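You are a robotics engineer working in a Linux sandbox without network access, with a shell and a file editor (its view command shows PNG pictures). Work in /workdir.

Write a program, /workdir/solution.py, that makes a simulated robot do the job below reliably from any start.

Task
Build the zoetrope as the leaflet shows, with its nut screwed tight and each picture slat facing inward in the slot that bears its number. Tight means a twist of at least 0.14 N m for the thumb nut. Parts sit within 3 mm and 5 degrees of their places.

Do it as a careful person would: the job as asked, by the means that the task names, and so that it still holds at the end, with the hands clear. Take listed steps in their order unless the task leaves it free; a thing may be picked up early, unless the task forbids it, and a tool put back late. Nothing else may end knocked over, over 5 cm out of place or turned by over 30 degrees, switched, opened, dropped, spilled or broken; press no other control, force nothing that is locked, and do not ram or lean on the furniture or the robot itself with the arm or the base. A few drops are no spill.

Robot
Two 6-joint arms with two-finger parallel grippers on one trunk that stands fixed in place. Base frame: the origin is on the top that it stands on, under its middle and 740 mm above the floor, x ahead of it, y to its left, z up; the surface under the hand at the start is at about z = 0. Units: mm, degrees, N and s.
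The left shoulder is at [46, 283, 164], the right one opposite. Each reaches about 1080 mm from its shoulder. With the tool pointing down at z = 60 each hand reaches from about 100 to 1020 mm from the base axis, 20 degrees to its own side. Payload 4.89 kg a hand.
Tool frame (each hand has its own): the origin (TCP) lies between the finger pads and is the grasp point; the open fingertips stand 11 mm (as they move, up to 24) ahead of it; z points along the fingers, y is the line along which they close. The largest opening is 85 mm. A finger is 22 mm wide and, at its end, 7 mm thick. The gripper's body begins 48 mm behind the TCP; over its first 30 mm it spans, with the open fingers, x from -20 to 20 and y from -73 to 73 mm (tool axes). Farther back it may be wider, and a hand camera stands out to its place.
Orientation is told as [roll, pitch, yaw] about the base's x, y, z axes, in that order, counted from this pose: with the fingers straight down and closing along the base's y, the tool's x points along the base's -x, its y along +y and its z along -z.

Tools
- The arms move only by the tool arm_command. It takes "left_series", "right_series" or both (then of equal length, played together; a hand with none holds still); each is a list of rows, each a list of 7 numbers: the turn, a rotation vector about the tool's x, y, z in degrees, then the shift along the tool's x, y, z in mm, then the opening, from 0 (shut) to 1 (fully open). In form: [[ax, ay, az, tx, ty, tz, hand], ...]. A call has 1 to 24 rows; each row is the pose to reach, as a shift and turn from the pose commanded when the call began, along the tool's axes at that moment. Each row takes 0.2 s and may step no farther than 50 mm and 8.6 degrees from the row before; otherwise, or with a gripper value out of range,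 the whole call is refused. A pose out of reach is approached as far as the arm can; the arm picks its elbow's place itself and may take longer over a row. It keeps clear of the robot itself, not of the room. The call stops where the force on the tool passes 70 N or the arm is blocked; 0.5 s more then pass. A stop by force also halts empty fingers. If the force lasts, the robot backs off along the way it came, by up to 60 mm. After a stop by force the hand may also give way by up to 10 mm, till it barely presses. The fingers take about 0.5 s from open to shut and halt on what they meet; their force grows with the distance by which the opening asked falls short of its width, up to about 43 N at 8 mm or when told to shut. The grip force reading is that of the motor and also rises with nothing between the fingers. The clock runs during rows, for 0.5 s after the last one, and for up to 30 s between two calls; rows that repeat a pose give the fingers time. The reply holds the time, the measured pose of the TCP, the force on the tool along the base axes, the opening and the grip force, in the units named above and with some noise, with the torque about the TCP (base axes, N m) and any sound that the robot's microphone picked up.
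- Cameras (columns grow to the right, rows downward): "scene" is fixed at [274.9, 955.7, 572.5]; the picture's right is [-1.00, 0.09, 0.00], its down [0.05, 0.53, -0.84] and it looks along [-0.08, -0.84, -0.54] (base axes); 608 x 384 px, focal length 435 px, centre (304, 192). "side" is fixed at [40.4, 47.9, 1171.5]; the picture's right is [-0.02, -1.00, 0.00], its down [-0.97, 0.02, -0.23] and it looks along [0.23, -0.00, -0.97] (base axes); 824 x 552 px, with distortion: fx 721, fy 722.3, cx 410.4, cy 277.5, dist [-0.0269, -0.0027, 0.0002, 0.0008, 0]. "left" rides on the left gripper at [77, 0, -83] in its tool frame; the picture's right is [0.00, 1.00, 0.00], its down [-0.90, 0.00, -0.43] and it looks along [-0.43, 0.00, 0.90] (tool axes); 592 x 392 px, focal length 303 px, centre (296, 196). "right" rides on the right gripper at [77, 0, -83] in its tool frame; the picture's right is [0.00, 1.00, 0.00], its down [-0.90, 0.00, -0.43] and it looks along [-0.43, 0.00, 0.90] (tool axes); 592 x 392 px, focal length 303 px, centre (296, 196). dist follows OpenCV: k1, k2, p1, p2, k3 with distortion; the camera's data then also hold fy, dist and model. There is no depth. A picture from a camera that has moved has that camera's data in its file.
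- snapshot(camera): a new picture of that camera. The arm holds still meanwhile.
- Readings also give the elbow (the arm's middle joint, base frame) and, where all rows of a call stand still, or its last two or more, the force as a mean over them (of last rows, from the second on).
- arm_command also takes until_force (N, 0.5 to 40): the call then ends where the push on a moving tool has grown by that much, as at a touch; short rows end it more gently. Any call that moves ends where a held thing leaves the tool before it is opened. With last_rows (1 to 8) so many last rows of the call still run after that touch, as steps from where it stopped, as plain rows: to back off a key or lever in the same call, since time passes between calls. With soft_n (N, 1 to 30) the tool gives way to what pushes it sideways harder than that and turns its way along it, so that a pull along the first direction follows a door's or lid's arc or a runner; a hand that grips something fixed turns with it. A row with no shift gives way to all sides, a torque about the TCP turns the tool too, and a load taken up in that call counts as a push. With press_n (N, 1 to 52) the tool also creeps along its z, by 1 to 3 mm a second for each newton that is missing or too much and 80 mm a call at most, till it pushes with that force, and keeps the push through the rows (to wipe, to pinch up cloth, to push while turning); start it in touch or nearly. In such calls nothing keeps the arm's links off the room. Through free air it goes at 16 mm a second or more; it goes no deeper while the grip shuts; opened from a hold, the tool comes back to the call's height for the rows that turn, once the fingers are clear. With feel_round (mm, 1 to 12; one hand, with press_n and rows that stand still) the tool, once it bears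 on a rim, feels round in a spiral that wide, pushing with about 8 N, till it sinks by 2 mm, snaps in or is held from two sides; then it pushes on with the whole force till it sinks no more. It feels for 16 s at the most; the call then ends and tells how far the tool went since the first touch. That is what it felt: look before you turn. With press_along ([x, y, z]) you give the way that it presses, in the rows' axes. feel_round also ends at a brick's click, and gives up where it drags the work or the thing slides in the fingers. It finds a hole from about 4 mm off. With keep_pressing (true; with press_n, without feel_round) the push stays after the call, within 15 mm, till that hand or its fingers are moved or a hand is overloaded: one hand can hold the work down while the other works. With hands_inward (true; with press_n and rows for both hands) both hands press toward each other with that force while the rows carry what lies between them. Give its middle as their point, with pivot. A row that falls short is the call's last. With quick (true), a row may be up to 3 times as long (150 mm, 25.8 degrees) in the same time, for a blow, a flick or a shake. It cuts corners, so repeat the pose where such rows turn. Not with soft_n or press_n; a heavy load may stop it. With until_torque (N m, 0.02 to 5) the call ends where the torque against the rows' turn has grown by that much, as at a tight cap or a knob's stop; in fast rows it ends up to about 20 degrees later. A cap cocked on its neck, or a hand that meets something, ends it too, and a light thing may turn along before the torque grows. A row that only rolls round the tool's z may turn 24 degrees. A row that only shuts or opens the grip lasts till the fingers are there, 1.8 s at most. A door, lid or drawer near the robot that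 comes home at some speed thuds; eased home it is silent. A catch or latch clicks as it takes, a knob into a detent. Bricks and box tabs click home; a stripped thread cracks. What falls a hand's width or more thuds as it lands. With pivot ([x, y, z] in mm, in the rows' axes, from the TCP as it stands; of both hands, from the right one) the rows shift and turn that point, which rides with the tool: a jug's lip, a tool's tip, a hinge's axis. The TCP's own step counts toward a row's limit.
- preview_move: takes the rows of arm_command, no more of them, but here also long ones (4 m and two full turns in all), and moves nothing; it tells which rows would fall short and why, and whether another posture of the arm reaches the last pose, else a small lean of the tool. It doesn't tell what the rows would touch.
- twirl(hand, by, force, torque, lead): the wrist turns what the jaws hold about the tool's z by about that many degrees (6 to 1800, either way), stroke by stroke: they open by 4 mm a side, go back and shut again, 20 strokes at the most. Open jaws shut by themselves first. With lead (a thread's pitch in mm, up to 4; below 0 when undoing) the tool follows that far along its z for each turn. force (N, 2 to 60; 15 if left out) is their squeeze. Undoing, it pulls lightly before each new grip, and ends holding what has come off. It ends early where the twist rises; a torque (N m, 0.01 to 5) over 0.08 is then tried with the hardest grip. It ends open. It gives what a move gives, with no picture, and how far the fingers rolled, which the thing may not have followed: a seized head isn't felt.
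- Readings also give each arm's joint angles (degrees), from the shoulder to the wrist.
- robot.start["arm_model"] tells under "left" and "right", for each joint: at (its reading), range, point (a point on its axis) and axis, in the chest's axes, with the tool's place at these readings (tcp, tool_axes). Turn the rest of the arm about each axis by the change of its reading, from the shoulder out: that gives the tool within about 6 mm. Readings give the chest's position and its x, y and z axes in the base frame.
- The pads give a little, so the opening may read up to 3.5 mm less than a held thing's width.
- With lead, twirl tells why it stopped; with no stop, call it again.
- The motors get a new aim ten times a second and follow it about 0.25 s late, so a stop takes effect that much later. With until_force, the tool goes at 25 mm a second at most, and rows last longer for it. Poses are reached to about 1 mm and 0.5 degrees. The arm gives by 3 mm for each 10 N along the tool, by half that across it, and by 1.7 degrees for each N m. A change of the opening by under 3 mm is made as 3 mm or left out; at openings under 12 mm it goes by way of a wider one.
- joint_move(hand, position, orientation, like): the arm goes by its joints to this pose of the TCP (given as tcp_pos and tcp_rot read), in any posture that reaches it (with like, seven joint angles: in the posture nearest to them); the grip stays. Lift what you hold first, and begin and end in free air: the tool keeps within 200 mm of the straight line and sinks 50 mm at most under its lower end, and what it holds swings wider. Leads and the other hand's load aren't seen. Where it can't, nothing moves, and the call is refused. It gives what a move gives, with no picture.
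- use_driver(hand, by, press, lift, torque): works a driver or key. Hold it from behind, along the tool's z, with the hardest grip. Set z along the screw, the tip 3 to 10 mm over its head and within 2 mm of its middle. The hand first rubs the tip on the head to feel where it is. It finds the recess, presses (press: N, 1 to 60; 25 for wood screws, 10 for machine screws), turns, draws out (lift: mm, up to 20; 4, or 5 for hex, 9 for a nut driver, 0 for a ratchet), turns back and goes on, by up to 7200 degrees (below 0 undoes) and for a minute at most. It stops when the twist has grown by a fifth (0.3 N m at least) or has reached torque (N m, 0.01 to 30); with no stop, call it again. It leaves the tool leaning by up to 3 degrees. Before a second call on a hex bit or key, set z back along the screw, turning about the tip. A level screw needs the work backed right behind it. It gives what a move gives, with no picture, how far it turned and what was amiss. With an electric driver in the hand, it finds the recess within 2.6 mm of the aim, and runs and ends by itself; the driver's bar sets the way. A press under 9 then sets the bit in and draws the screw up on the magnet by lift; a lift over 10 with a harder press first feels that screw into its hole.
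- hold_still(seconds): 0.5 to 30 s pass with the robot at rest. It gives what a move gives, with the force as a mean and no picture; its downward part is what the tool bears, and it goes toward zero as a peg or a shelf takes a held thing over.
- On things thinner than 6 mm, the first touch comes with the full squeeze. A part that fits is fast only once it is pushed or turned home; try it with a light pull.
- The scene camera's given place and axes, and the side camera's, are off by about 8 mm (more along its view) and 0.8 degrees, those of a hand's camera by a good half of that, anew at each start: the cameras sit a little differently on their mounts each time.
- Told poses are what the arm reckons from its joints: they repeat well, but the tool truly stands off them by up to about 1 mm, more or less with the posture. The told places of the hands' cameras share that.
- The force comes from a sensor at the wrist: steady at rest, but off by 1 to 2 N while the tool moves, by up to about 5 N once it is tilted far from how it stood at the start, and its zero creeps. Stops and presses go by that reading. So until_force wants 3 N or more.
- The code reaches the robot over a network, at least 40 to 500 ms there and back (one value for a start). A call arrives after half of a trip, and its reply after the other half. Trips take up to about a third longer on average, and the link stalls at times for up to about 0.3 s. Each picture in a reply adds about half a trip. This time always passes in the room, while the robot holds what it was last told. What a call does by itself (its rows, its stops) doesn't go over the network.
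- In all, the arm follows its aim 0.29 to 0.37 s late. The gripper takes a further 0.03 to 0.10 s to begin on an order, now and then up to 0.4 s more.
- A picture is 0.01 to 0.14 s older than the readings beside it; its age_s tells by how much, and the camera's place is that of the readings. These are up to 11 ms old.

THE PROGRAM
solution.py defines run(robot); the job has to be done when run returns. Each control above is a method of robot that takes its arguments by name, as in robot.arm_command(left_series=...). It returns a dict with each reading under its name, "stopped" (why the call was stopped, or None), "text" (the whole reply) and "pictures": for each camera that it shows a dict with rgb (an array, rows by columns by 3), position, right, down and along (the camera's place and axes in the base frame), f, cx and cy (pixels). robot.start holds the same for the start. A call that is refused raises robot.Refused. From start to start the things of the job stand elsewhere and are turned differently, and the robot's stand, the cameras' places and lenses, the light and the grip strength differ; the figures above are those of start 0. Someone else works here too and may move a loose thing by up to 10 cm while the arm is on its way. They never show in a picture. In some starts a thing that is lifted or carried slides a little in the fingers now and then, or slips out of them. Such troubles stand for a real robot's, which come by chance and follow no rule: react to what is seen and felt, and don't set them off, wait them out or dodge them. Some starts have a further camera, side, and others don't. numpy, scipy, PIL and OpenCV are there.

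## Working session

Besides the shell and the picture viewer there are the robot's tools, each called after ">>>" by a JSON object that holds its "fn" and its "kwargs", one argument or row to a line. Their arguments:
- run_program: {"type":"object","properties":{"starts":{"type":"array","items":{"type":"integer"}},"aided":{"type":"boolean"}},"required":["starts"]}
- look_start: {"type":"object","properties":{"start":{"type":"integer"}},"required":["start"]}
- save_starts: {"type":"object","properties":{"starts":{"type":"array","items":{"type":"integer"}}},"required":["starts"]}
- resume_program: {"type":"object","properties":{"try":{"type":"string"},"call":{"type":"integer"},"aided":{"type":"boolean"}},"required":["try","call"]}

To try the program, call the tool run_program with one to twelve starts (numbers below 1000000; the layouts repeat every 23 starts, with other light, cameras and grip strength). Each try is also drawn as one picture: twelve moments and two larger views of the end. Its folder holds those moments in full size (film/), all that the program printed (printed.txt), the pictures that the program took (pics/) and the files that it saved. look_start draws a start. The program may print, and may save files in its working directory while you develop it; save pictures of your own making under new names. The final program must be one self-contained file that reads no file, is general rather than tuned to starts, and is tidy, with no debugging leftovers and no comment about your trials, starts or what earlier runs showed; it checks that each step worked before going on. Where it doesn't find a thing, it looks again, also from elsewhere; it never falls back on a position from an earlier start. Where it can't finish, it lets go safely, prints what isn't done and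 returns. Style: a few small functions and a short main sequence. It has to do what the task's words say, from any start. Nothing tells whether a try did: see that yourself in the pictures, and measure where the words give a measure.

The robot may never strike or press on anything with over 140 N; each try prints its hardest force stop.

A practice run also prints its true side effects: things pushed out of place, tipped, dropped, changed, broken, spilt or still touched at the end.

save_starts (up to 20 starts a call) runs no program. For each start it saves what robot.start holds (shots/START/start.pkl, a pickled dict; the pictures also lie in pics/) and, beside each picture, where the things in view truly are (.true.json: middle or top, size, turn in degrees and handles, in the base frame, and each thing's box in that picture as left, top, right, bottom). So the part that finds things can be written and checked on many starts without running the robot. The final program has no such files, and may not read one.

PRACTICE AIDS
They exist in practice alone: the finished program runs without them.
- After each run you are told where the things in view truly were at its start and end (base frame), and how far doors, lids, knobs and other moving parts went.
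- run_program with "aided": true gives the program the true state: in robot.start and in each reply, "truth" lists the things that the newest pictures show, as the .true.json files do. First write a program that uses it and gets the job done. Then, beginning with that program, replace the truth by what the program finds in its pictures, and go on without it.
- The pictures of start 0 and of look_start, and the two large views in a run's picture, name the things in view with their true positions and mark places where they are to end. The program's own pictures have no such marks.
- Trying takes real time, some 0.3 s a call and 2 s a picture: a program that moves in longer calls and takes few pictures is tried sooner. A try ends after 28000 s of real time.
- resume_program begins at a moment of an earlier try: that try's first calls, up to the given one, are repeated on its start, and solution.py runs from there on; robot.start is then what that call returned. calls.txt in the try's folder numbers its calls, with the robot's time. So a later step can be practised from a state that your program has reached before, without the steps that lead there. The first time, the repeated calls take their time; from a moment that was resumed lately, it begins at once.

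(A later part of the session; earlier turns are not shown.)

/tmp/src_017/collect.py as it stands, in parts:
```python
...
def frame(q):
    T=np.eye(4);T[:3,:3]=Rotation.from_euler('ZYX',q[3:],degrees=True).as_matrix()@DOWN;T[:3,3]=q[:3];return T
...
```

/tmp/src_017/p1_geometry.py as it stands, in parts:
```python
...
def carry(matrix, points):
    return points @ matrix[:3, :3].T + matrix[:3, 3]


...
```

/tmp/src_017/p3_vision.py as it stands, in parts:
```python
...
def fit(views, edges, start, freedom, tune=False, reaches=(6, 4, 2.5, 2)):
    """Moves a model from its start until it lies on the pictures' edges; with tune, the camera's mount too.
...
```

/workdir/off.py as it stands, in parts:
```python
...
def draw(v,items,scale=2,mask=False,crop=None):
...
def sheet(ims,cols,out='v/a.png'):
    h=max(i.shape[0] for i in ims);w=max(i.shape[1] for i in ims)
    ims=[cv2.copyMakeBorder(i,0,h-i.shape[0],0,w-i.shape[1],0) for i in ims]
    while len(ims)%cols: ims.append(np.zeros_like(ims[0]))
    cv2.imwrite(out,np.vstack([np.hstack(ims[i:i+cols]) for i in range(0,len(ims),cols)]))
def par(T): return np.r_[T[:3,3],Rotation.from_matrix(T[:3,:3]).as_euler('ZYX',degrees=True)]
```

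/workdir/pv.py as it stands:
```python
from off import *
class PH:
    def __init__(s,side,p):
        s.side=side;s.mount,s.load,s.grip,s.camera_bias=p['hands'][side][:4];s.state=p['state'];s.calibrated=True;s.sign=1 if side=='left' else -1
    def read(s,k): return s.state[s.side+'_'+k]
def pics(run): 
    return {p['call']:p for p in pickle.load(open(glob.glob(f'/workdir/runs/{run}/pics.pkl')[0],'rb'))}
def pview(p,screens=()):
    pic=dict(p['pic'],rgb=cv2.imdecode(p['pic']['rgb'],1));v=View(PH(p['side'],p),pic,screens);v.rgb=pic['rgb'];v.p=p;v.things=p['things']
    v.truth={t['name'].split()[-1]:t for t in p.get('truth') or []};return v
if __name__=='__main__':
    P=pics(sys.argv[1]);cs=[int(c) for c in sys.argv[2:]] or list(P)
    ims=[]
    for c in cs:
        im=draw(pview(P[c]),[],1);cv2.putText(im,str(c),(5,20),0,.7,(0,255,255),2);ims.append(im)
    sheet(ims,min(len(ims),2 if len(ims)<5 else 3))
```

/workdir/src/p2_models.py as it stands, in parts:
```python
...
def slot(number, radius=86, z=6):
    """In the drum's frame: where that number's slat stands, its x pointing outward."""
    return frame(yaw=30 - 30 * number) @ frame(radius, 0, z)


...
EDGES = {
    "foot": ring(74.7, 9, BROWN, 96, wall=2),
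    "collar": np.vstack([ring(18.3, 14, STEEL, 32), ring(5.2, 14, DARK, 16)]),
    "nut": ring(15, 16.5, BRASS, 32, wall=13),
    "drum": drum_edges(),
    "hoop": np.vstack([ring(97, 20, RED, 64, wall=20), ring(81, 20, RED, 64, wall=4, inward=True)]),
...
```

>>> {"fn": "run_program", "kwargs": {
  "starts": [23,29,32,33],
  "aided": true
}}

```text
start 23: the program ran to its end; ended at 978 s after 569 calls; force stops 0; side effects: none; picture: runs/019_start23/film.png
truly, at the start (base frame, mm): zoetrope foot middle [294.0, 30.0, 50.0], turned -105.0 degrees; steel collar middle [145.0, 112.0, 7.0], turned -75.0 degrees; slotted drum middle [313.0, 429.0, 13.0], turned -96.0 degrees; picture slat middle [265.0, -96.0, 53.0], turned -90.0 degrees; picture slat middle [170.0, 216.0, 53.0], turned -90.0 degrees; picture slat middle [360.0, 216.0, 53.0], turned -90.0 degrees; picture slat middle [170.0, -96.0, 53.0], turned -90.0 degrees; picture slat middle [265.0, 216.0, 53.0], turned -90.0 degrees; picture slat middle [360.0, -96.0, 53.0], turned -90.0 degrees; picture slat middle [170.0, 280.0, 53.0], turned -90.0 degrees; picture slat middle [265.0, -160.0, 53.0], turned -90.0 degrees; picture slat middle [360.0, -160.0, 53.0], turned -90.0 degrees; picture slat middle [265.0, 280.0, 53.0], turned -90.0 degrees; picture slat middle [170.0, -160.0, 53.0], turned -90.0 degrees; picture slat middle [360.0, 280.0, 53.0], turned -90.0 degrees; red hoop middle [286.0, -341.0, 10.0], turned -62.0 degrees
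truly, at the end (base frame, mm): zoetrope foot middle [293.0, 28.0, 50.0], turned -105.0 degrees; steel collar middle [294.0, 28.0, 57.0], turned -75.0 degrees; slotted drum middle [294.0, 28.0, 77.0], turned -105.0 degrees; picture slat middle [377.0, 6.0, 118.0], turned -105.0 degrees; picture slat middle [355.0, -32.0, 118.0], turned -135.0 degrees; picture slat middle [317.0, -55.0, 118.0], turned -165.0 degrees; picture slat middle [273.0, -52.0, 117.0], turned 165.0 degrees; picture slat middle [233.0, -32.0, 118.0], turned 135.0 degrees; picture slat middle [211.0, 6.0, 118.0], turned 105.0 degrees; picture slat middle [211.0, 50.0, 118.0], turned 75.0 degrees; picture slat middle [233.0, 89.0, 118.0], turned 45.0 degrees; picture slat middle [271.0, 110.0, 118.0], turned 15.0 degrees; picture slat middle [316.0, 111.0, 118.0], turned -15.0 degrees; picture slat middle [354.0, 90.0, 118.0], turned -45.0 degrees; picture slat middle [374.0, 50.0, 117.0], turned -75.0 degrees; red hoop middle [294.0, 28.0, 159.0], turned -63.0 degrees
the nut doesn't get tight

start 29: the program ran to its end; ended at 1735 s after 1037 calls; force stops 0; side effects: none; picture: runs/019_start29/film.png
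truly, at the start (base frame, mm): zoetrope foot middle [296.0, 66.0, 50.0], turned -72.0 degrees; steel collar middle [128.0, 89.0, 7.0], turned -79.0 degrees; slotted drum middle [276.0, 429.0, 13.0], turned -94.0 degrees; picture slat middle [265.0, -96.0, 53.0], turned -90.0 degrees; picture slat middle [170.0, 216.0, 53.0], turned -90.0 degrees; picture slat middle [360.0, 216.0, 53.0], turned -90.0 degrees; picture slat middle [170.0, -96.0, 53.0], turned -90.0 degrees; picture slat middle [265.0, 216.0, 53.0], turned -90.0 degrees; picture slat middle [360.0, -96.0, 53.0], turned -90.0 degrees; picture slat middle [170.0, 280.0, 53.0], turned -90.0 degrees; picture slat middle [265.0, -160.0, 53.0], turned -90.0 degrees; picture slat middle [360.0, -160.0, 53.0], turned -90.0 degrees; picture slat middle [265.0, 280.0, 53.0], turned -90.0 degrees; picture slat middle [170.0, -160.0, 53.0], turned -90.0 degrees; picture slat middle [360.0, 280.0, 53.0], turned -90.0 degrees; red hoop middle [317.0, -342.0, 10.0], turned -125.0 degrees
truly, at the end (base frame, mm): zoetrope foot middle [296.0, 65.0, 50.0], turned -72.0 degrees; steel collar middle [296.0, 65.0, 57.0], turned -78.0 degrees; slotted drum middle [296.0, 65.0, 77.0], turned -91.0 degrees; picture slat middle [382.0, 64.0, 118.0], turned -91.0 degrees; picture slat middle [370.0, 21.0, 118.0], turned -121.0 degrees; picture slat middle [338.0, -10.0, 118.0], turned -151.0 degrees; picture slat middle [295.0, -21.0, 118.0], turned 179.0 degrees; picture slat middle [252.0, -9.0, 118.0], turned 149.0 degrees; picture slat middle [224.0, 24.0, 117.0], turned 119.0 degrees; picture slat middle [210.0, 66.0, 118.0], turned 89.0 degrees; picture slat middle [222.0, 109.0, 118.0], turned 59.0 degrees;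 picture slat middle [254.0, 140.0, 118.0], turned 29.0 degrees; picture slat middle [297.0, 151.0, 118.0], turned -1.0 degrees; picture slat middle [340.0, 138.0, 118.0], turned -31.0 degrees; picture slat middle [369.0, 106.0, 117.0], turned -61.0 degrees; red hoop middle [295.0, 64.0, 159.0], turned -111.0 degrees
the hoop doesn't go over the slats
the hoop doesn't go over the slats
the hoop doesn't sit on the slats
the hoop doesn't sit on the slats
the hoop is nowhere to be seen
Stopped because the hoop is nowhere to be seen. Not done: the hoop

start 32: the program ran to its end; ended at 291 s after 181 calls; force stops 0; side effects: none; picture: runs/019_start32/film.png
truly, at the start (base frame, mm): zoetrope foot middle [306.0, 37.0, 50.0], turned -110.0 degrees; steel collar middle [132.0, 89.0, 7.0], turned -62.0 degrees; slotted drum middle [287.0, 459.0, 13.0], turned -110.0 degrees; picture slat middle [265.0, -96.0, 53.0], turned -90.0 degrees; picture slat middle [170.0, 216.0, 53.0], turned -90.0 degrees; picture slat middle [360.0, 216.0, 53.0], turned -90.0 degrees; picture slat middle [170.0, -96.0, 53.0], turned -90.0 degrees; picture slat middle [265.0, 216.0, 53.0], turned -90.0 degrees; picture slat middle [360.0, -96.0, 53.0], turned -90.0 degrees; picture slat middle [170.0, 280.0, 53.0], turned -90.0 degrees; picture slat middle [265.0, -160.0, 53.0], turned -90.0 degrees; picture slat middle [360.0, -160.0, 53.0], turned -90.0 degrees; picture slat middle [265.0, 280.0, 53.0], turned -90.0 degrees; picture slat middle [170.0, -160.0, 53.0], turned -90.0 degrees; picture slat middle [360.0, 280.0, 53.0], turned -90.0 degrees; red hoop middle [276.0, -360.0, 10.0], turned -113.0 degrees
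truly, at the end (base frame, mm): zoetrope foot middle [306.0, 37.0, 50.0], turned -110.0 degrees; steel collar middle [132.0, 89.0, 7.0], turned -62.0 degrees; slotted drum middle [287.0, 459.0, 13.0], turned -110.0 degrees; picture slat middle [265.0, -96.0, 53.0], turned -90.0 degrees; picture slat middle [170.0, 216.0, 53.0], turned -90.0 degrees; picture slat middle [360.0, 216.0, 53.0], turned -90.0 degrees; picture slat middle [170.0, -96.0, 53.0], turned -90.0 degrees; picture slat middle [265.0, 216.0, 53.0], turned -90.0 degrees; picture slat middle [360.0, -96.0, 53.0], turned -90.0 degrees; picture slat middle [170.0, 280.0, 53.0], turned -90.0 degrees; picture slat middle [265.0, -160.0, 53.0], turned -90.0 degrees; picture slat middle [360.0, -160.0, 53.0], turned -90.0 degrees; picture slat middle [265.0, 280.0, 53.0], turned -90.0 degrees; picture slat middle [170.0, -160.0, 53.0], turned -90.0 degrees; picture slat middle [360.0, 280.0, 53.0], turned -90.0 degrees; red hoop middle [276.0, -360.0, 10.0], turned -113.0 degrees
the foot can't be made out
the foot can't be made out
the foot can't be made out
the foot can't be made out
the foot can't be made out
Stopped because the foot can't be made out. Not done: finding the parts, the collar, taking the nut before the drum overhangs it, the drum, starting the nut, tightening the nut, tuning the cameras, slat 10, slat 11, slat 12, slat 1, slat 2, slat 3, slat 4, slat 5, slat 6, slat 7, slat 8, slat 9, the hoop

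start 33: the program ran to its end; ended at 1468 s after 794 calls; force stops 0; side effects: none; picture: runs/019_start33/film.png
truly, at the start (base frame, mm): zoetrope foot middle [338.0, 120.0, 50.0], turned -103.0 degrees; steel collar middle [185.0, 156.0, 7.0], turned -115.0 degrees; slotted drum middle [242.0, 505.0, 13.0], turned -98.0 degrees; picture slat middle [315.0, -46.0, 53.0], turned -90.0 degrees; picture slat middle [220.0, 266.0, 53.0], turned -90.0 degrees; picture slat middle [410.0, 266.0, 53.0], turned -90.0 degrees; picture slat middle [220.0, -46.0, 53.0], turned -90.0 degrees; picture slat middle [315.0, 266.0, 53.0], turned -90.0 degrees; picture slat middle [410.0, -46.0, 53.0], turned -90.0 degrees; picture slat middle [220.0, 330.0, 53.0], turned -90.0 degrees; picture slat middle [315.0, -110.0, 53.0], turned -90.0 degrees; picture slat middle [410.0, -110.0, 53.0], turned -90.0 degrees; picture slat middle [315.0, 330.0, 53.0], turned -90.0 degrees; picture slat middle [220.0, -110.0, 53.0], turned -90.0 degrees; picture slat middle [410.0, 330.0, 53.0], turned -90.0 degrees; red hoop middle [348.0, -289.0, 10.0], turned -94.0 degrees
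truly, at the end (base frame, mm): zoetrope foot middle [337.0, 119.0, 50.0], turned -103.0 degrees; steel collar middle [337.0, 119.0, 57.0], turned -114.0 degrees; slotted drum middle [338.0, 119.0, 77.0], turned -87.0 degrees; picture slat middle [424.0, 122.0, 118.0], turned -87.0 degrees; picture slat middle [411.0, 80.0, 117.0], turned -117.0 degrees; picture slat middle [383.0, 47.0, 118.0], turned -147.0 degrees; picture slat middle [342.0, 33.0, 118.0], turned -177.0 degrees; picture slat middle [299.0, 44.0, 118.0], turned 153.0 degrees; picture slat middle [266.0, 72.0, 118.0], turned 122.0 degrees; picture slat middle [252.0, 114.0, 118.0], turned 93.0 degrees; picture slat middle [261.0, 158.0, 118.0], turned 62.0 degrees; picture slat middle [291.0, 191.0, 118.0], turned 33.0 degrees; picture slat middle [333.0, 205.0, 118.0], turned 3.0 degrees; picture slat middle [376.0, 192.0, 117.0], turned -27.0 degrees; picture slat middle [410.0, 165.0, 118.0], turned -57.0 degrees; red hoop middle [338.0, 118.0, 159.0], turned -110.0 degrees
the fingers missed the collar
the hoop doesn't go over the slats
the hoop doesn't sit on the slats
the hoop is nowhere to be seen
the hoop is nowhere to be seen
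the hoop is nowhere to be seen
Stopped because the hoop is nowhere to be seen. Not done: the hoop
```

```bash
cd /workdir; export OMP_NUM_THREADS=1; grep -hE 'twirl|twist|nut felt' runs/019_start{23,29,33}/log.txt | cut -c1-190; echo; grep -hE '#[0-9]+ (hoop|grip hoop|TROUBLE|measure hoop|spot hoop|truth-in-hand.* hoop)' runs/019_start29/log.txt | cut -c1-190 | grep -v 'truth-in-hand!!' | head -40; echo; grep -E 'measure foot|spot foot' runs/019_start32/log.txt | head -8
```

```text
151 #125 nut felt [0 0] [0.17 -0.09 -0.20 0.10 -0.20 0.40]
202 #126 reply twirl [fingers rolled: 720.0 strokes: 6]
202 #126 twirl [-1.10 -0.30 -3.20 0.00 -0.60 0.00] None
252 #127 reply twirl [fingers rolled: 720.0 strokes: 6]
252 #127 twirl [-1.20 -0.60 -5.50 -0.10 -1.30 -0.10] None
310 #128 reply twirl [fingers rolled: 678.0 strokes: 7 stopped: the twist at the wrist rose to the torque asked for]
310 #128 twirl [-1.60 -0.60 -8.90 66.1 -0.60 -1.60] the twist at the wrist rose to the torque asked for
316 #132 twist 0.08 [-0.40 -0.20 -0.30 -0.50 -0.10 -0.20] 29.5
329 #134 reply twirl [fingers rolled: 0.0 strokes: 2 stopped: the twist at the wrist rose to the torque asked for]
329 #134 twirl [-2.20 -0.80 -9.20 -1.20 -0.10 -0.30] the twist at the wrist rose to the torque asked for
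334 #138 twist 0.14 [-0.10 -0.10 0.00 -0.20 -0.10 0.00] 28.8
347 #140 reply twirl [fingers rolled: 0.0 strokes: 2 stopped: the twist at the wrist rose to the torque asked for]
347 #140 twirl [-2.60 -0.90 -9.10 0.00 -0.10 -0.10] the twist at the wrist rose to the torque asked for
352 #144 twist 0.02 [0.00 -0.10 0.00 -0.50 -0.10 0.00] 28.8
365 #146 reply twirl [fingers rolled: 0.0 strokes: 2 stopped: the twist at the wrist rose to the torque asked for]
365 #146 twirl [-2.70 -1.10 -9.00 -0.10 -0.10 -0.20] the twist at the wrist rose to the torque asked for
370 #150 twist 0.11 [0.00 -0.10 0.10 -0.50 -0.00 0.10] 28.8
390 #159 reply twirl [fingers rolled: 0.0 strokes: 2 stopped: the twist at the wrist rose to the torque asked for]
390 #159 twirl [-0.10 -1.00 0.00 -0.70 -0.00 -0.20] the twist at the wrist rose to the torque asked for
395 #163 twist 0.16 [0.00 -0.10 0.10 -0.20 -0.00 -0.20] 29.2
408 #165 reply twirl [fingers rolled: 0.0 strokes: 2 stopped: the twist at the wrist rose to the torque asked for]
408 #165 twirl [-0.30 -1.20 0.20 0.30 -0.00 -0.30] the twist at the wrist rose to the torque asked for
413 #169 twist 0.11 [0.00 -0.20 0.20 -0.60 -0.00 0.10] 29.2
426 #171 reply twirl [fingers rolled: 0.0 strokes: 2 stopped: the twist at the wrist rose to the torque asked for]
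426 #171 twirl [-0.50 -1.50 0.40 -0.90 -0.00 0.00] the twist at the wrist rose to the torque asked for
431 #175 twist 0.17 [-0.10 0.00 0.10 -0.30 -0.00 0.00] 29.2
199 #142 nut felt [0 0] [-0.31 -0.33 0.10 -0.10 -0.30 0.50]
250 #143 reply twirl [head pan, tilt: [8.0, 66.2] fingers rolled: 720.0 strokes: 6]
250 #143 twirl [0.50 -0.30 -3.00 -0.20 -0.30 -0.10] None
302 #144 reply twirl [head pan, tilt: [8.0, 66.2] fingers rolled: 720.0 strokes: 6]
302 #144 twirl [-0.10 -0.40 -6.70 -0.40 -0.80 -0.00] None
362 #145 reply twirl [head pan, tilt: [8.0, 66.2] fingers rolled: 677.0 strokes: 7 stopped: the twist at the wrist rose to the torque asked for]
362 #145 twirl [-0.30 -0.80 -10.2 58.9 -0.70 -1.30] the twist at the wrist rose to the torque asked for
369 #149 twist 0.20 [0.00 0.20 0.10 -1.20 -0.10 -0.10] 29.1
213 #145 nut felt [0 0] [-0.07 0.45 -1.00 -0.50 0.00 0.20]
266 #146 reply twirl [fingers rolled: 720.0 strokes: 6]
266 #146 twirl [-0.10 -0.10 -2.50 0.30 -0.10 0.50] None
319 #147 reply twirl [fingers rolled: 720.0 strokes: 6]
319 #147 twirl [0.10 -0.40 -4.70 0.30 0.20 1.50] None
380 #148 reply twirl [fingers rolled: 677.0 strokes: 7 stopped: the twist at the wrist rose to the torque asked for]
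380 #148 twirl [-0.50 -1.10 -7.40 75.9 -1.40 -0.10] the twist at the wrist rose to the torque asked for
388 #152 twist 0.28 [0.00 0.90 0.50 -0.90 0.10 0.10] 29.9

6 #6 spot hoop right <[315.0 -350.6 0.00 0.00 0.00 0.00]> 0.92
1058 #582 measure hoop right <[317.6 -341.5 0.00 0.00 0.00 0.00]> support 0.39 moved 9.48
1061 #585 spot hoop right <[320.0 -340.0 0.00 0.00 0.00 0.00]> 0.93
1065 #588 measure hoop right <[316.9 -341.7 0.00 0.00 0.00 0.00]> support 0.46 moved 3.56
1067 #593 measure hoop right <[316.9 -342.0 0.00 0.00 0.00 0.00]> support 0.48 moved 0.29
1080 #603 grip hoop <[-0.05 -88.5 26.3 -165.0 0.00 180.0]> seen <[1.27 -89.1 25.1 -165.0 -0.55 178.4]> 0.55
1083 #606 grip hoop <[1.27 -89.1 25.1 -165.0 -0.55 178.4]> seen <[1.54 -89.5 23.4 -165.0 -1.75 176.9]> 0.47
1083 #606 hoop <[296.6 64.0 164.3 0.22 1.36 -1.47]> <[296.1 65.2 149.0 0.00 0.00 0.00]>
1083 #608 TROUBLE the hoop doesn't go over the slats None [0 0]
1192 #675 truth-in-hand hoop [0.28 0.30 -1.88] tilt 2 2.02 at [448.3 -300.5 379.4] gap 16.0
1196 #678 truth-in-hand hoop [0.28 0.19 -1.78] tilt 2 2.02 at [448.3 -300.4 379.5] gap 16.0
1242 #709 truth-in-hand hoop [0.28 0.20 -1.88] tilt 2 2.02 at [448.3 -300.4 379.4] gap 16.0
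1246 #712 truth-in-hand hoop [0.38 0.19 -1.78] tilt 2 2.02 at [448.4 -300.4 379.5] gap 16.0
1287 #737 truth-in-hand hoop [0.06 -0.17 -1.57] tilt 1 0.10 at [296.5 153.6 211.9] gap 16.0
1287 #737 grip hoop <[1.54 -89.5 23.4 -165.0 -1.75 176.9]> seen <[1.96 -89.7 22.3 -164.9 -2.16 176.5]> 0.42
1290 #740 grip hoop <[1.96 -89.7 22.3 -164.9 -2.16 176.5]> seen <[2.54 -89.4 21.2 -164.6 -8.15 174.2]> 0.47
1290 #740 hoop <[296.3 65.2 155.8 -15.0 6.06 -2.41]> <[296.3 65.3 149.0 0.00 0.00 0.00]>
1290 #742 TROUBLE the hoop doesn't go over the slats None [0 0]
1508 #885 grip hoop <[2.54 -89.4 21.2 -164.6 -8.15 174.2]> seen <[3.23 -89.8 20.0 -164.6 -8.00 174.3]> 0.47
1511 #888 truth-in-hand hoop [0.16 0.81 -0.99] tilt 0 0.21 at [297.1 153.8 174.2] gap 16.0
1511 #888 grip hoop <[3.23 -89.8 20.0 -164.6 -8.00 174.3]> seen <[3.40 -89.7 19.8 -164.6 -8.19 174.2]> 0.47
1511 #888 hoop <[297.1 65.3 149.2 -15.2 0.04 -0.29]> <[296.7 65.4 149.0 0.00 0.00 0.00]>
1520 #896 hoop seen <[296.0 64.2 148.0 -15.2 -1.47 2.76]> 0.72
1520 #898 TROUBLE the hoop doesn't sit on the slats None [0 0]
1530 #903 measure hoop left <[296.8 65.1 148.0 -15.2 -1.47 2.76]> support 0.43 moved 1.15
1651 #982 grip hoop <[0.04 -88.5 25.3 165.0 0.00 180.0]> seen <[0.46 -88.8 30.2 165.0 -1.07 179.7]> 0.70
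1654 #985 grip hoop <[0.46 -88.8 30.2 165.0 -1.07 179.7]> seen <[0.69 -89.0 28.5 165.0 -1.24 178.8]> 0.65
1654 #985 hoop <[296.0 64.2 150.9 15.2 0.34 -0.94]> <[296.3 64.4 149.0 0.00 0.00 0.00]>
1665 #993 hoop seen <[292.5 63.8 148.8 15.3 -4.77 -1.59]> 0.79
1665 #995 TROUBLE the hoop doesn't sit on the slats None [0 0]
1669 #999 measure hoop left <[295.8 62.7 148.8 15.3 -4.77 -1.59]> support 0.37 moved 3.51
1673 #1002 spot hoop left <[210.0 -61.0 0.00 0.00 0.00 0.00]> 0.24
1677 #1006 spot hoop right <[200.0 179.3 0.00 0.00 0.00 0.00]> 0.28
1682 #1010 spot hoop left <[445.0 88.1 0.00 0.00 0.00 0.00]> 0.24
1690 #1014 spot hoop right <[445.0 29.7 0.00 0.00 0.00 0.00]> 0.28
1697 #1018 spot hoop left <[495.0 149.4 0.00 0.00 0.00 0.00]> 0.10
1704 #1022 spot hoop right <[245.0 -49.0 0.00 0.00 0.00 0.00]> 0.06
1714 #1027 spot hoop left <[410.0 133.4 0.00 0.00 0.00 0.00]> 0.23
1728 #1033 spot hoop right <[305.0 177.3 0.00 0.00 0.00 0.00]> 0.24
1728 #1035 TROUBLE the hoop is nowhere to be seen None [0 0]

10 #10 spot foot left <[300.0 25.8 0.00 0.00 0.00 0.00]> 0.90
20 #14 measure foot left <[313.9 38.5 0.00 0.00 0.00 0.00]> support 0.36 moved 18.9
28 #18 spot foot left <[300.0 30.4 0.00 0.00 0.00 0.00]> 0.84
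35 #22 measure foot left <[313.7 36.9 0.00 0.00 0.00 0.00]> support 0.33 moved 15.2
43 #26 spot foot left <[300.0 30.1 0.00 0.00 0.00 0.00]> 0.79
50 #30 measure foot left <[313.8 37.6 0.00 0.00 0.00 0.00]> support 0.40 moved 15.7
58 #34 spot foot left <[300.0 25.5 0.00 0.00 0.00 0.00]> 0.86
68 #46 spot foot left <[300.0 24.8 0.00 0.00 0.00 0.00]> 0.85
```

```bash
cd /workdir; export OMP_NUM_THREADS=1; cat > /tmp/a.py <<'E'
import sys; sys.path.insert(0,'/workdir')
from pv import *
P=pics('019_start32');v=pview(P[14]);v.hand.calibrated=False
T,s=fit([v],EDGES['foot'],frame(313.9,38.5),[20,20,10,0,0,0]);print(par(T),s)
T2,s=fit([v],EDGES['foot'],frame(313.9,38.5,0),[20,20,10,0,5,5],reaches=(14,10,6,4,2.5,2));print(par(T2),s)
ims=[draw(v,[(EDGES['foot'],T)],2)]
P=pics('019_start29');v=pview(P[893] if 893 in P else P[896]);print([c for c in P if 880<c<900])
ims.append(draw(v,[(EDGES['hoop'],frame(295.5,64.5,149))],2))
sheet(ims,1)
E
python3 /tmp/a.py; grep -E '#[0-9]+ slat ' runs/019_start29/log.txt | head -36 | awk '{print $2,$4,$9,$11}' | paste - - - - - - ; grep -E '#[0-9]+ slat ' runs/019_start33/log.txt | head -36 | awk '{print $2,$4,$9,$11}' | paste - - - - - -
```

```text
[313.91  38.3   -1.67   0.     0.     0.  ] 0.375
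[312.28  40.66  13.45   0.    -0.15  -0.4 ] 0.90625
[885, 888, 893, 896, 897, 898]
#417 1 -3.86 0.69	#417 2 4.39 0.65	#417 3 4.17 0.59	#417 4 4.29 0.48	#417 5 0.45 0.25	#417 6 -3.72 0.29
#417 7 -3.67 0.30	#417 8 2.47 0.33	#417 9 0.09 0.47	#417 10 -0.00 0.68	#417 11 4.36 0.74	#417 12 4.42 0.73
#486 1 -3.89 0.69	#486 2 4.23 0.66	#486 3 0.04 0.47	#486 4 4.24 0.47	#486 5 0.47 0.28	#486 6 -0.16 0.29
#486 7 0.34 0.28	#486 8 4.20 0.34	#486 9 -1.54 0.46	#486 10 -0.08 0.69	#486 11 4.29 0.73	#486 12 -0.84 0.68
#534 1 4.39 0.71	#534 2 4.30 0.66	#534 3 -0.05 0.42	#534 4 4.25 0.48	#534 5 0.46 0.31	#534 6 0.42 0.28
#534 7 0.46 0.29	#534 8 4.35 0.34	#534 9 4.18 0.58	#534 10 -0.03 0.68	#534 11 -4.03 0.70	#534 12 0.58 0.73
#430 1 4.63 0.58	#430 2 -3.96 0.59	#430 3 -4.06 0.64	#430 4 -4.11 0.51	#430 5 4.11 0.49	#430 6 0.27 0.43
#430 7 4.16 0.40	#430 8 0.49 0.43	#430 9 -0.69 0.62	#430 10 -3.87 0.68	#430 11 4.48 0.71	#430 12 4.52 0.58
#499 1 0.40 0.64	#499 2 1.75 0.50	#499 3 4.34 0.60	#499 4 1.23 0.52	#499 5 4.07 0.54	#499 6 0.20 0.46
#499 7 -0.85 0.52	#499 8 0.05 0.46	#499 9 0.02 0.66	#499 10 -3.93 0.68	#499 11 -3.85 0.66	#499 12 -0.84 0.63
#540 1 0.39 0.66	#540 2 4.47 0.46	#540 3 4.36 0.59	#540 4 1.30 0.56	#540 5 4.08 0.50	#540 6 0.26 0.39
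#540 7 -0.02 0.48	#540 8 0.08 0.46	#540 9 0.09 0.66	#540 10 -0.67 0.72	#540 11 4.45 0.62	#540 12 0.27 0.67
```

View /workdir/v/a.png

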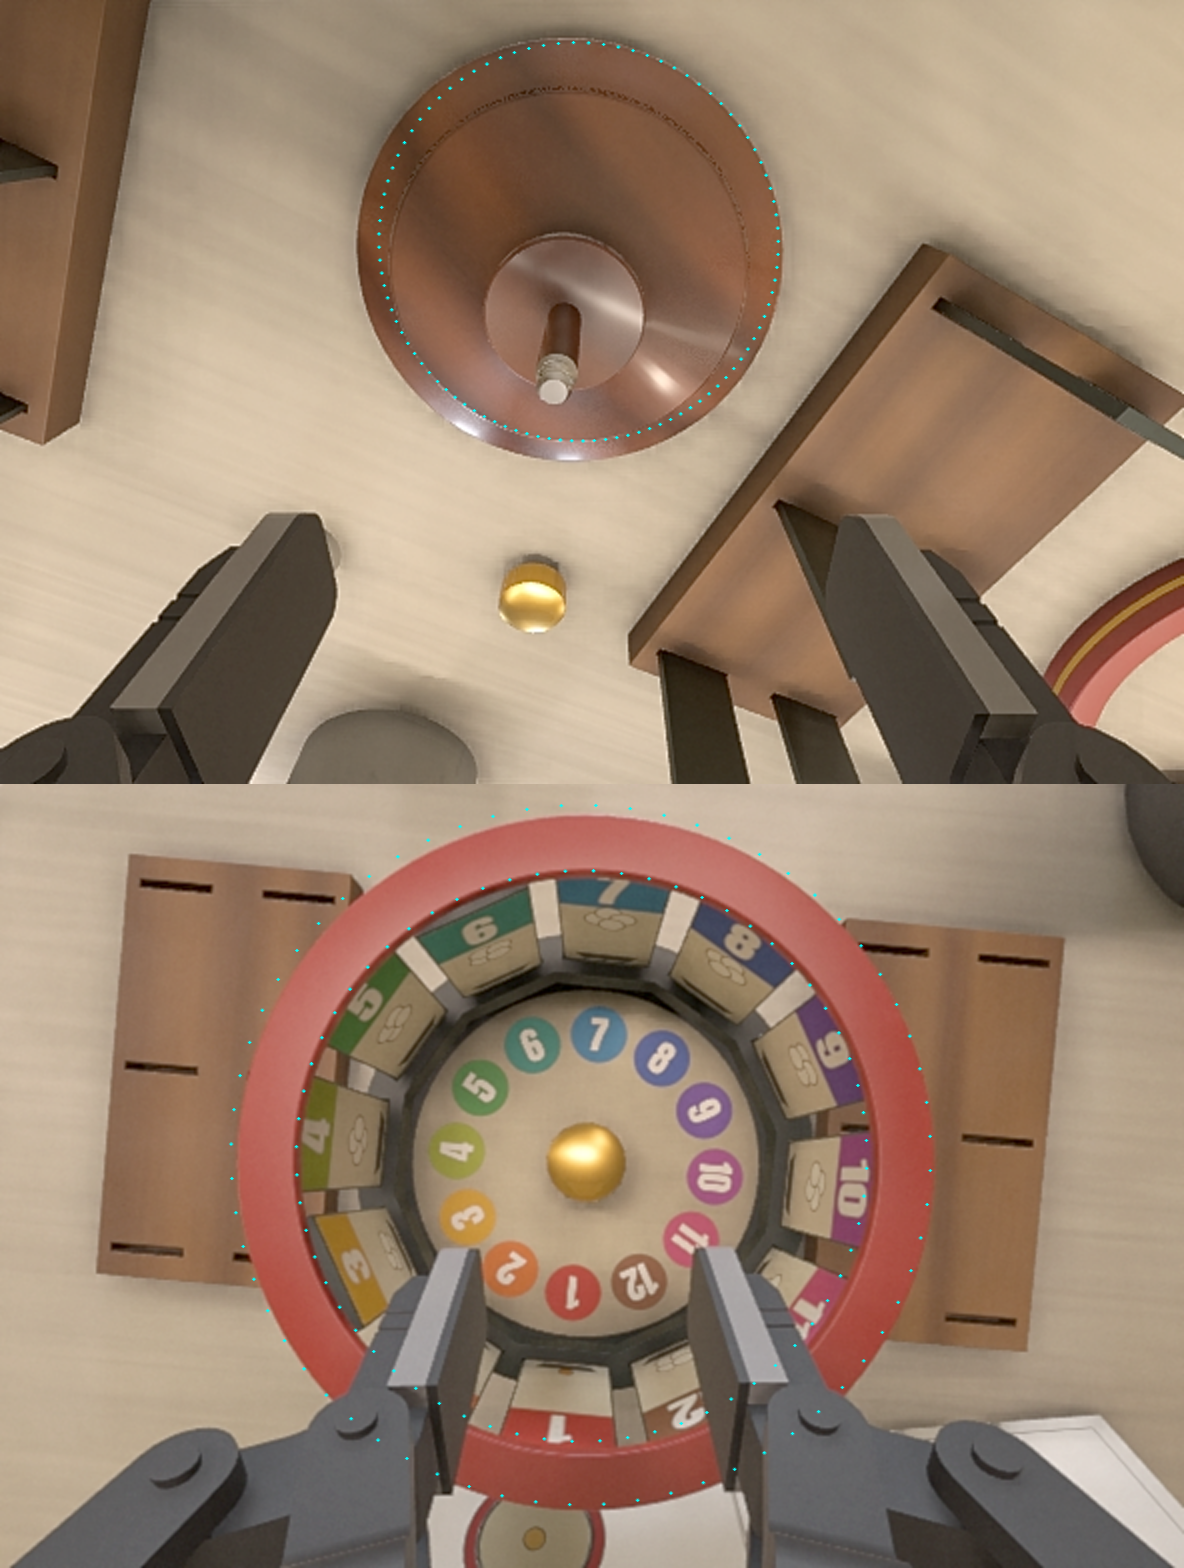

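```bash
cd /workdir; export OMP_NUM_THREADS=1; cat > lean.py <<'E'
import sys; sys.path.insert(0,'/workdir')
from pv import *
P=pics(sys.argv[1]);last=None
lo=int(sys.argv[2]) if len(sys.argv)>2 else 0; hi=int(sys.argv[3]) if len(sys.argv)>3 else 9999
for c,p in P.items():
    if 'nut' not in p['built'] or not lo<=c<=hi: continue
    D=p['things']['drum'];row=[]
    for n in (10,11,12,1,2,3,4,5,6,7,8,9):
        m=carry(D@slot(n),np.array([0,0,47.5]));ts=[t for t in p['truth'] if 'slat' in t['name'] and norm(t['centre']-m)<9]
        row.append(('%+d'%(ts[0]['tilt']*np.sign(carry(inv(D@slot(n)),np.array(ts[0]['centre'],float))[0]))).replace('+0',' 0') if ts else ' .')
    if row!=last and sum(r!=' .' for r in row)>=len(p['built'])-5: print(c,' '.join(row),p['hands'][p['side']][1]);last=row
E
python3 lean.py 019_start29 0 560; grep -E 'lower [0-9]|feel' runs/019_start29/log.txt | grep -B1 'lower [0-9]' | grep feel | cut -c1-100
```

```text
156  .  .  .  .  .  .  .  .  .  .  .  . None
207  0  .  .  .  .  .  .  .  .  .  .  . None
226  0 +3  .  .  .  .  .  .  .  .  .  . None
244  0 +5 +5  .  .  .  .  .  .  .  .  . None
262  0 +5 +5 -5  .  .  .  .  .  .  .  . None
279  0 +5 +5 -5 +1  .  .  .  .  .  .  . None
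286  0 +5 +5 -5 -1  .  .  .  .  .  .  . 3
298  0 +5 +5 -5 +5 +5  .  .  .  .  .  . None
316  0 +5 +5 -5 +5 +5  0  .  .  .  .  . None
336  0 +5 +5 -5 +5 +5 +3  0  .  .  .  . None
358  0 +5 +5 -5 +5 +5 +5  0 -5  .  .  . None
377  0 +5 +5 -5 +5 +5 +5  0 -5 -5  .  . None
395  0 +5 +5 -5 +5 +5 +5  0 -5 -5 +2  . None
414  0 +5 +5 -5 +5 +5 +5  0 -5 -5 +2  0 None
483  0 +5 -1 -5 +5  0 +5  0  0  0 +5 -2 None
531  0 -5  0 +5 +5  0 +5  0  0  0 +5 +5 None
449 #200 feel left [0.72 0.06 0.20 -0.12 -0.20 0.00] [-0.20 0.10 -0.20] None
478 #218 feel right [0.16 -0.30 0.40 -0.00 0.00 0.00] [-0.70 0.40 -0.90] None
508 #237 feel left [0.14 0.54 -0.20 -0.05 -0.10 0.00] [0.10 0.00 1.00] None
535 #255 feel right [0.23 0.56 -0.10 -0.19 0.00 -0.10] [-0.90 0.20 0.60] None
564 #273 feel left [-0.35 0.08 0.60 -0.05 -0.20 0.10] [0.60 -0.10 0.20] None
590 #290 feel left [0.07 -0.10 0.30 0.06 -0.30 -0.10] [0.30 0.20 1.10] None
622 #309 feel right [-0.02 0.26 0.00 0.23 0.10 0.00] [0.20 -0.20 1.00] None
653 #328 feel left [-0.66 -0.24 0.80 0.05 0.00 0.00] [0.30 0.10 0.80] None
688 #348 feel right [-0.33 -0.04 0.50 -0.13 0.20 -0.20] [-0.60 0.20 -0.70] None
722 #370 feel left [-0.56 0.61 -0.11 0.06 0.20 0.10] [0.40 -0.20 1.30] None
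754 #389 feel right [-0.05 0.26 0.40 -0.02 -0.10 -0.20] [-0.80 0.80 -0.40] None
781 #407 feel right [0.07 -0.21 1.00 0.10 0.10 0.00] [-0.50 0.10 -0.30] None
```

```bash
cd /workdir; export OMP_NUM_THREADS=1; python3 lean.py 019_start29 530 | cut -c1-60; echo; python3 lean.py 019_start23 | tail -12; grep -hE '#[0-9]+ (hoop|TROUBLE)' runs/019_start23/log.txt; echo;  python3 lean.py 019_start33 400; grep -hE '#[0-9]+ (hoop|TROUBLE)' runs/019_start33/log.txt | head -5; python3 - <<'E'
import sys; sys.path.insert(0,'/workdir')
from pv import *
p=pics('019_start29')[531]
for t in p['truth']:
    if 'slat' in t['name']: print({k:v for k,v in t.items() if k not in('name','box')}); break
E
```

```text
531  0 -5  0 +5 +5  0 +5  0  0  0 +5 +5 None
582  0 -5  0  0 +5  0 -1  0  0  0 +5 -1 None
606  0 -5 +1 +5 +5 +5 -2  0 -1 -1 +5 -4 hoop
607  0 -5 +3 +5 +5 +5 -5  0 +1 +1 +5 -5 None
608  0 -5 +3 +5 +5 +5 -5  0 +1 -1 +5 -5 hoop
613  0 -5 +3 +5 +5 +5 -5  0 +1 +1 +5 -5 None
675  0 -5 +5  0  0 -1 +5  0  0  0 -5  0 None
709  0 -1 -5  0  0 -1 +5  0  0  0 -5  0 None
737  0 -1 -5  0  0 -1 -5  0  0  0 +5  0 hoop
740  0 -5 -5 -5  0 -5 -5 -5 -5 +5 +5  0 hoop
816  0 +5  0 +5  0  0  0 -5 +1 -5 +5  0 None
864  0 +5  0  0  0  0  0  0 -5  0 +1  0 None
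885  0 +1  0  0  0  0  0  0 -5  0 -1  0 hoop
888  0  0  0  0  0 -5  0  0 -5  0  0  0 hoop
908  0 -1 -1  0  0 -5  0  0 -5  0  0  0 hoop
910  0  0 -2  0  0 -5  0  0 -5  0  0  0 hoop
941  0  0 -5  0  0 +5  0  0 -5  0  0  0 None
968  0  0 +1  0  0 +1  0  0 -5  0  0  0 None
982  0  0 +1  0  0 -1  0  0 -5  0  0  0 hoop
985  0  0 -5  0  0 -1  0  0 -5  0  0  0 hoop
990  0  0 -4  0  0  0  0  0 -5  0  0  0 None

304  0  0 -5  0 -1  .  .  .  .  .  .  . None
323  0  0 -5  0 +2 -5  .  .  .  .  .  . None
341  0  0 -5  0 +2 -5 -5  .  .  .  .  . None
360  0  0 -5  0 +2 -5 -5  0  .  .  .  . None
382  0  0 -5  0 +2 -5 -5  0 +5  .  .  . None
401  0  0 -5  0 +5 -5 -5  0 +5  0  .  . None
419  0  0 -5  0 +5 -5 -5  0 +5  0 +5  . None
436  0  0 -5  0 +5 -5 -5  0 +5  0 +5 -5 None
491  0  0 +5  0  0  0 +1  0 -1  0 +5 +5 None
525  0  0 +5  0  0  0 +1  0  0  0  0 -5 None
547  0  0 -5  0  0  0 +1  0  0  0  0 +1 None
560  0  0 -5  0  0  0 -5  0  0  0  0 -2 hoop
371 #153 TROUBLE the nut doesn't get tight None [0 0]
966 #560 hoop <[294.0 28.2 149.1 -0.30 -0.02 0.23]> <[294.4 28.0 149.0 0.00 0.00 0.00]>
974 #568 hoop seen <[294.1 27.5 148.5 -0.30 -0.81 1.26]> 0.75

400 -5 +5 +5 +5 -5 -5 -5 +5  0 +5  .  . 8
408 -5 +5 +5 +5 -5 -5 -5 +5  0 +5 +1  . None
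427 -5 +5 +5 +5 -5 -5 -5 +5  0 +5  0 +1 None
496 -5 -5 -1  0 +1 +5 +1 +5  0 -1  0  0 None
537 +1 +5  0  0 +5 +5 +1 +5  0  0  0  0 None
573  0 -5  0  0 +5 -1  0  0  0  0  0  0 None
613  0 +1  0  0 +5 -1  0  0  0  0  0  0 None
633  0  0  0  0 -5 -1  0 +5  0  0  0  0 None
654  0  0  0  0 +2 -1  0 -2  0  0  0  0 hoop
657  0 -5  0  0 -5 -1  0 -2  0  0  0  0 hoop
662  0 -5  0  0 -5 -2  0 -2  0  0  0  0 None
95 #66 TROUBLE the fingers missed the collar None [0 0]
1111 #586 hoop <[338.2 117.0 154.8 0.02 -3.07 -2.50]> <[337.9 117.8 149.0 0.00 0.00 0.00]>
1111 #588 TROUBLE the hoop doesn't go over the slats None [0 0]
1233 #657 hoop <[337.1 117.5 150.2 -14.6 0.48 -0.42]> <[337.6 117.9 149.0 0.00 0.00 0.00]>
1242 #665 hoop seen <[336.8 116.7 148.6 -14.6 -2.34 1.62]> 0.68
{'centre': [385.0, 62.0, 117.0], 'size': [36.0, 4.0, 95.0], 'yaw': -92.0, 'tilt': 5, 'foot_top_z': [70.0, 165.0]}
```

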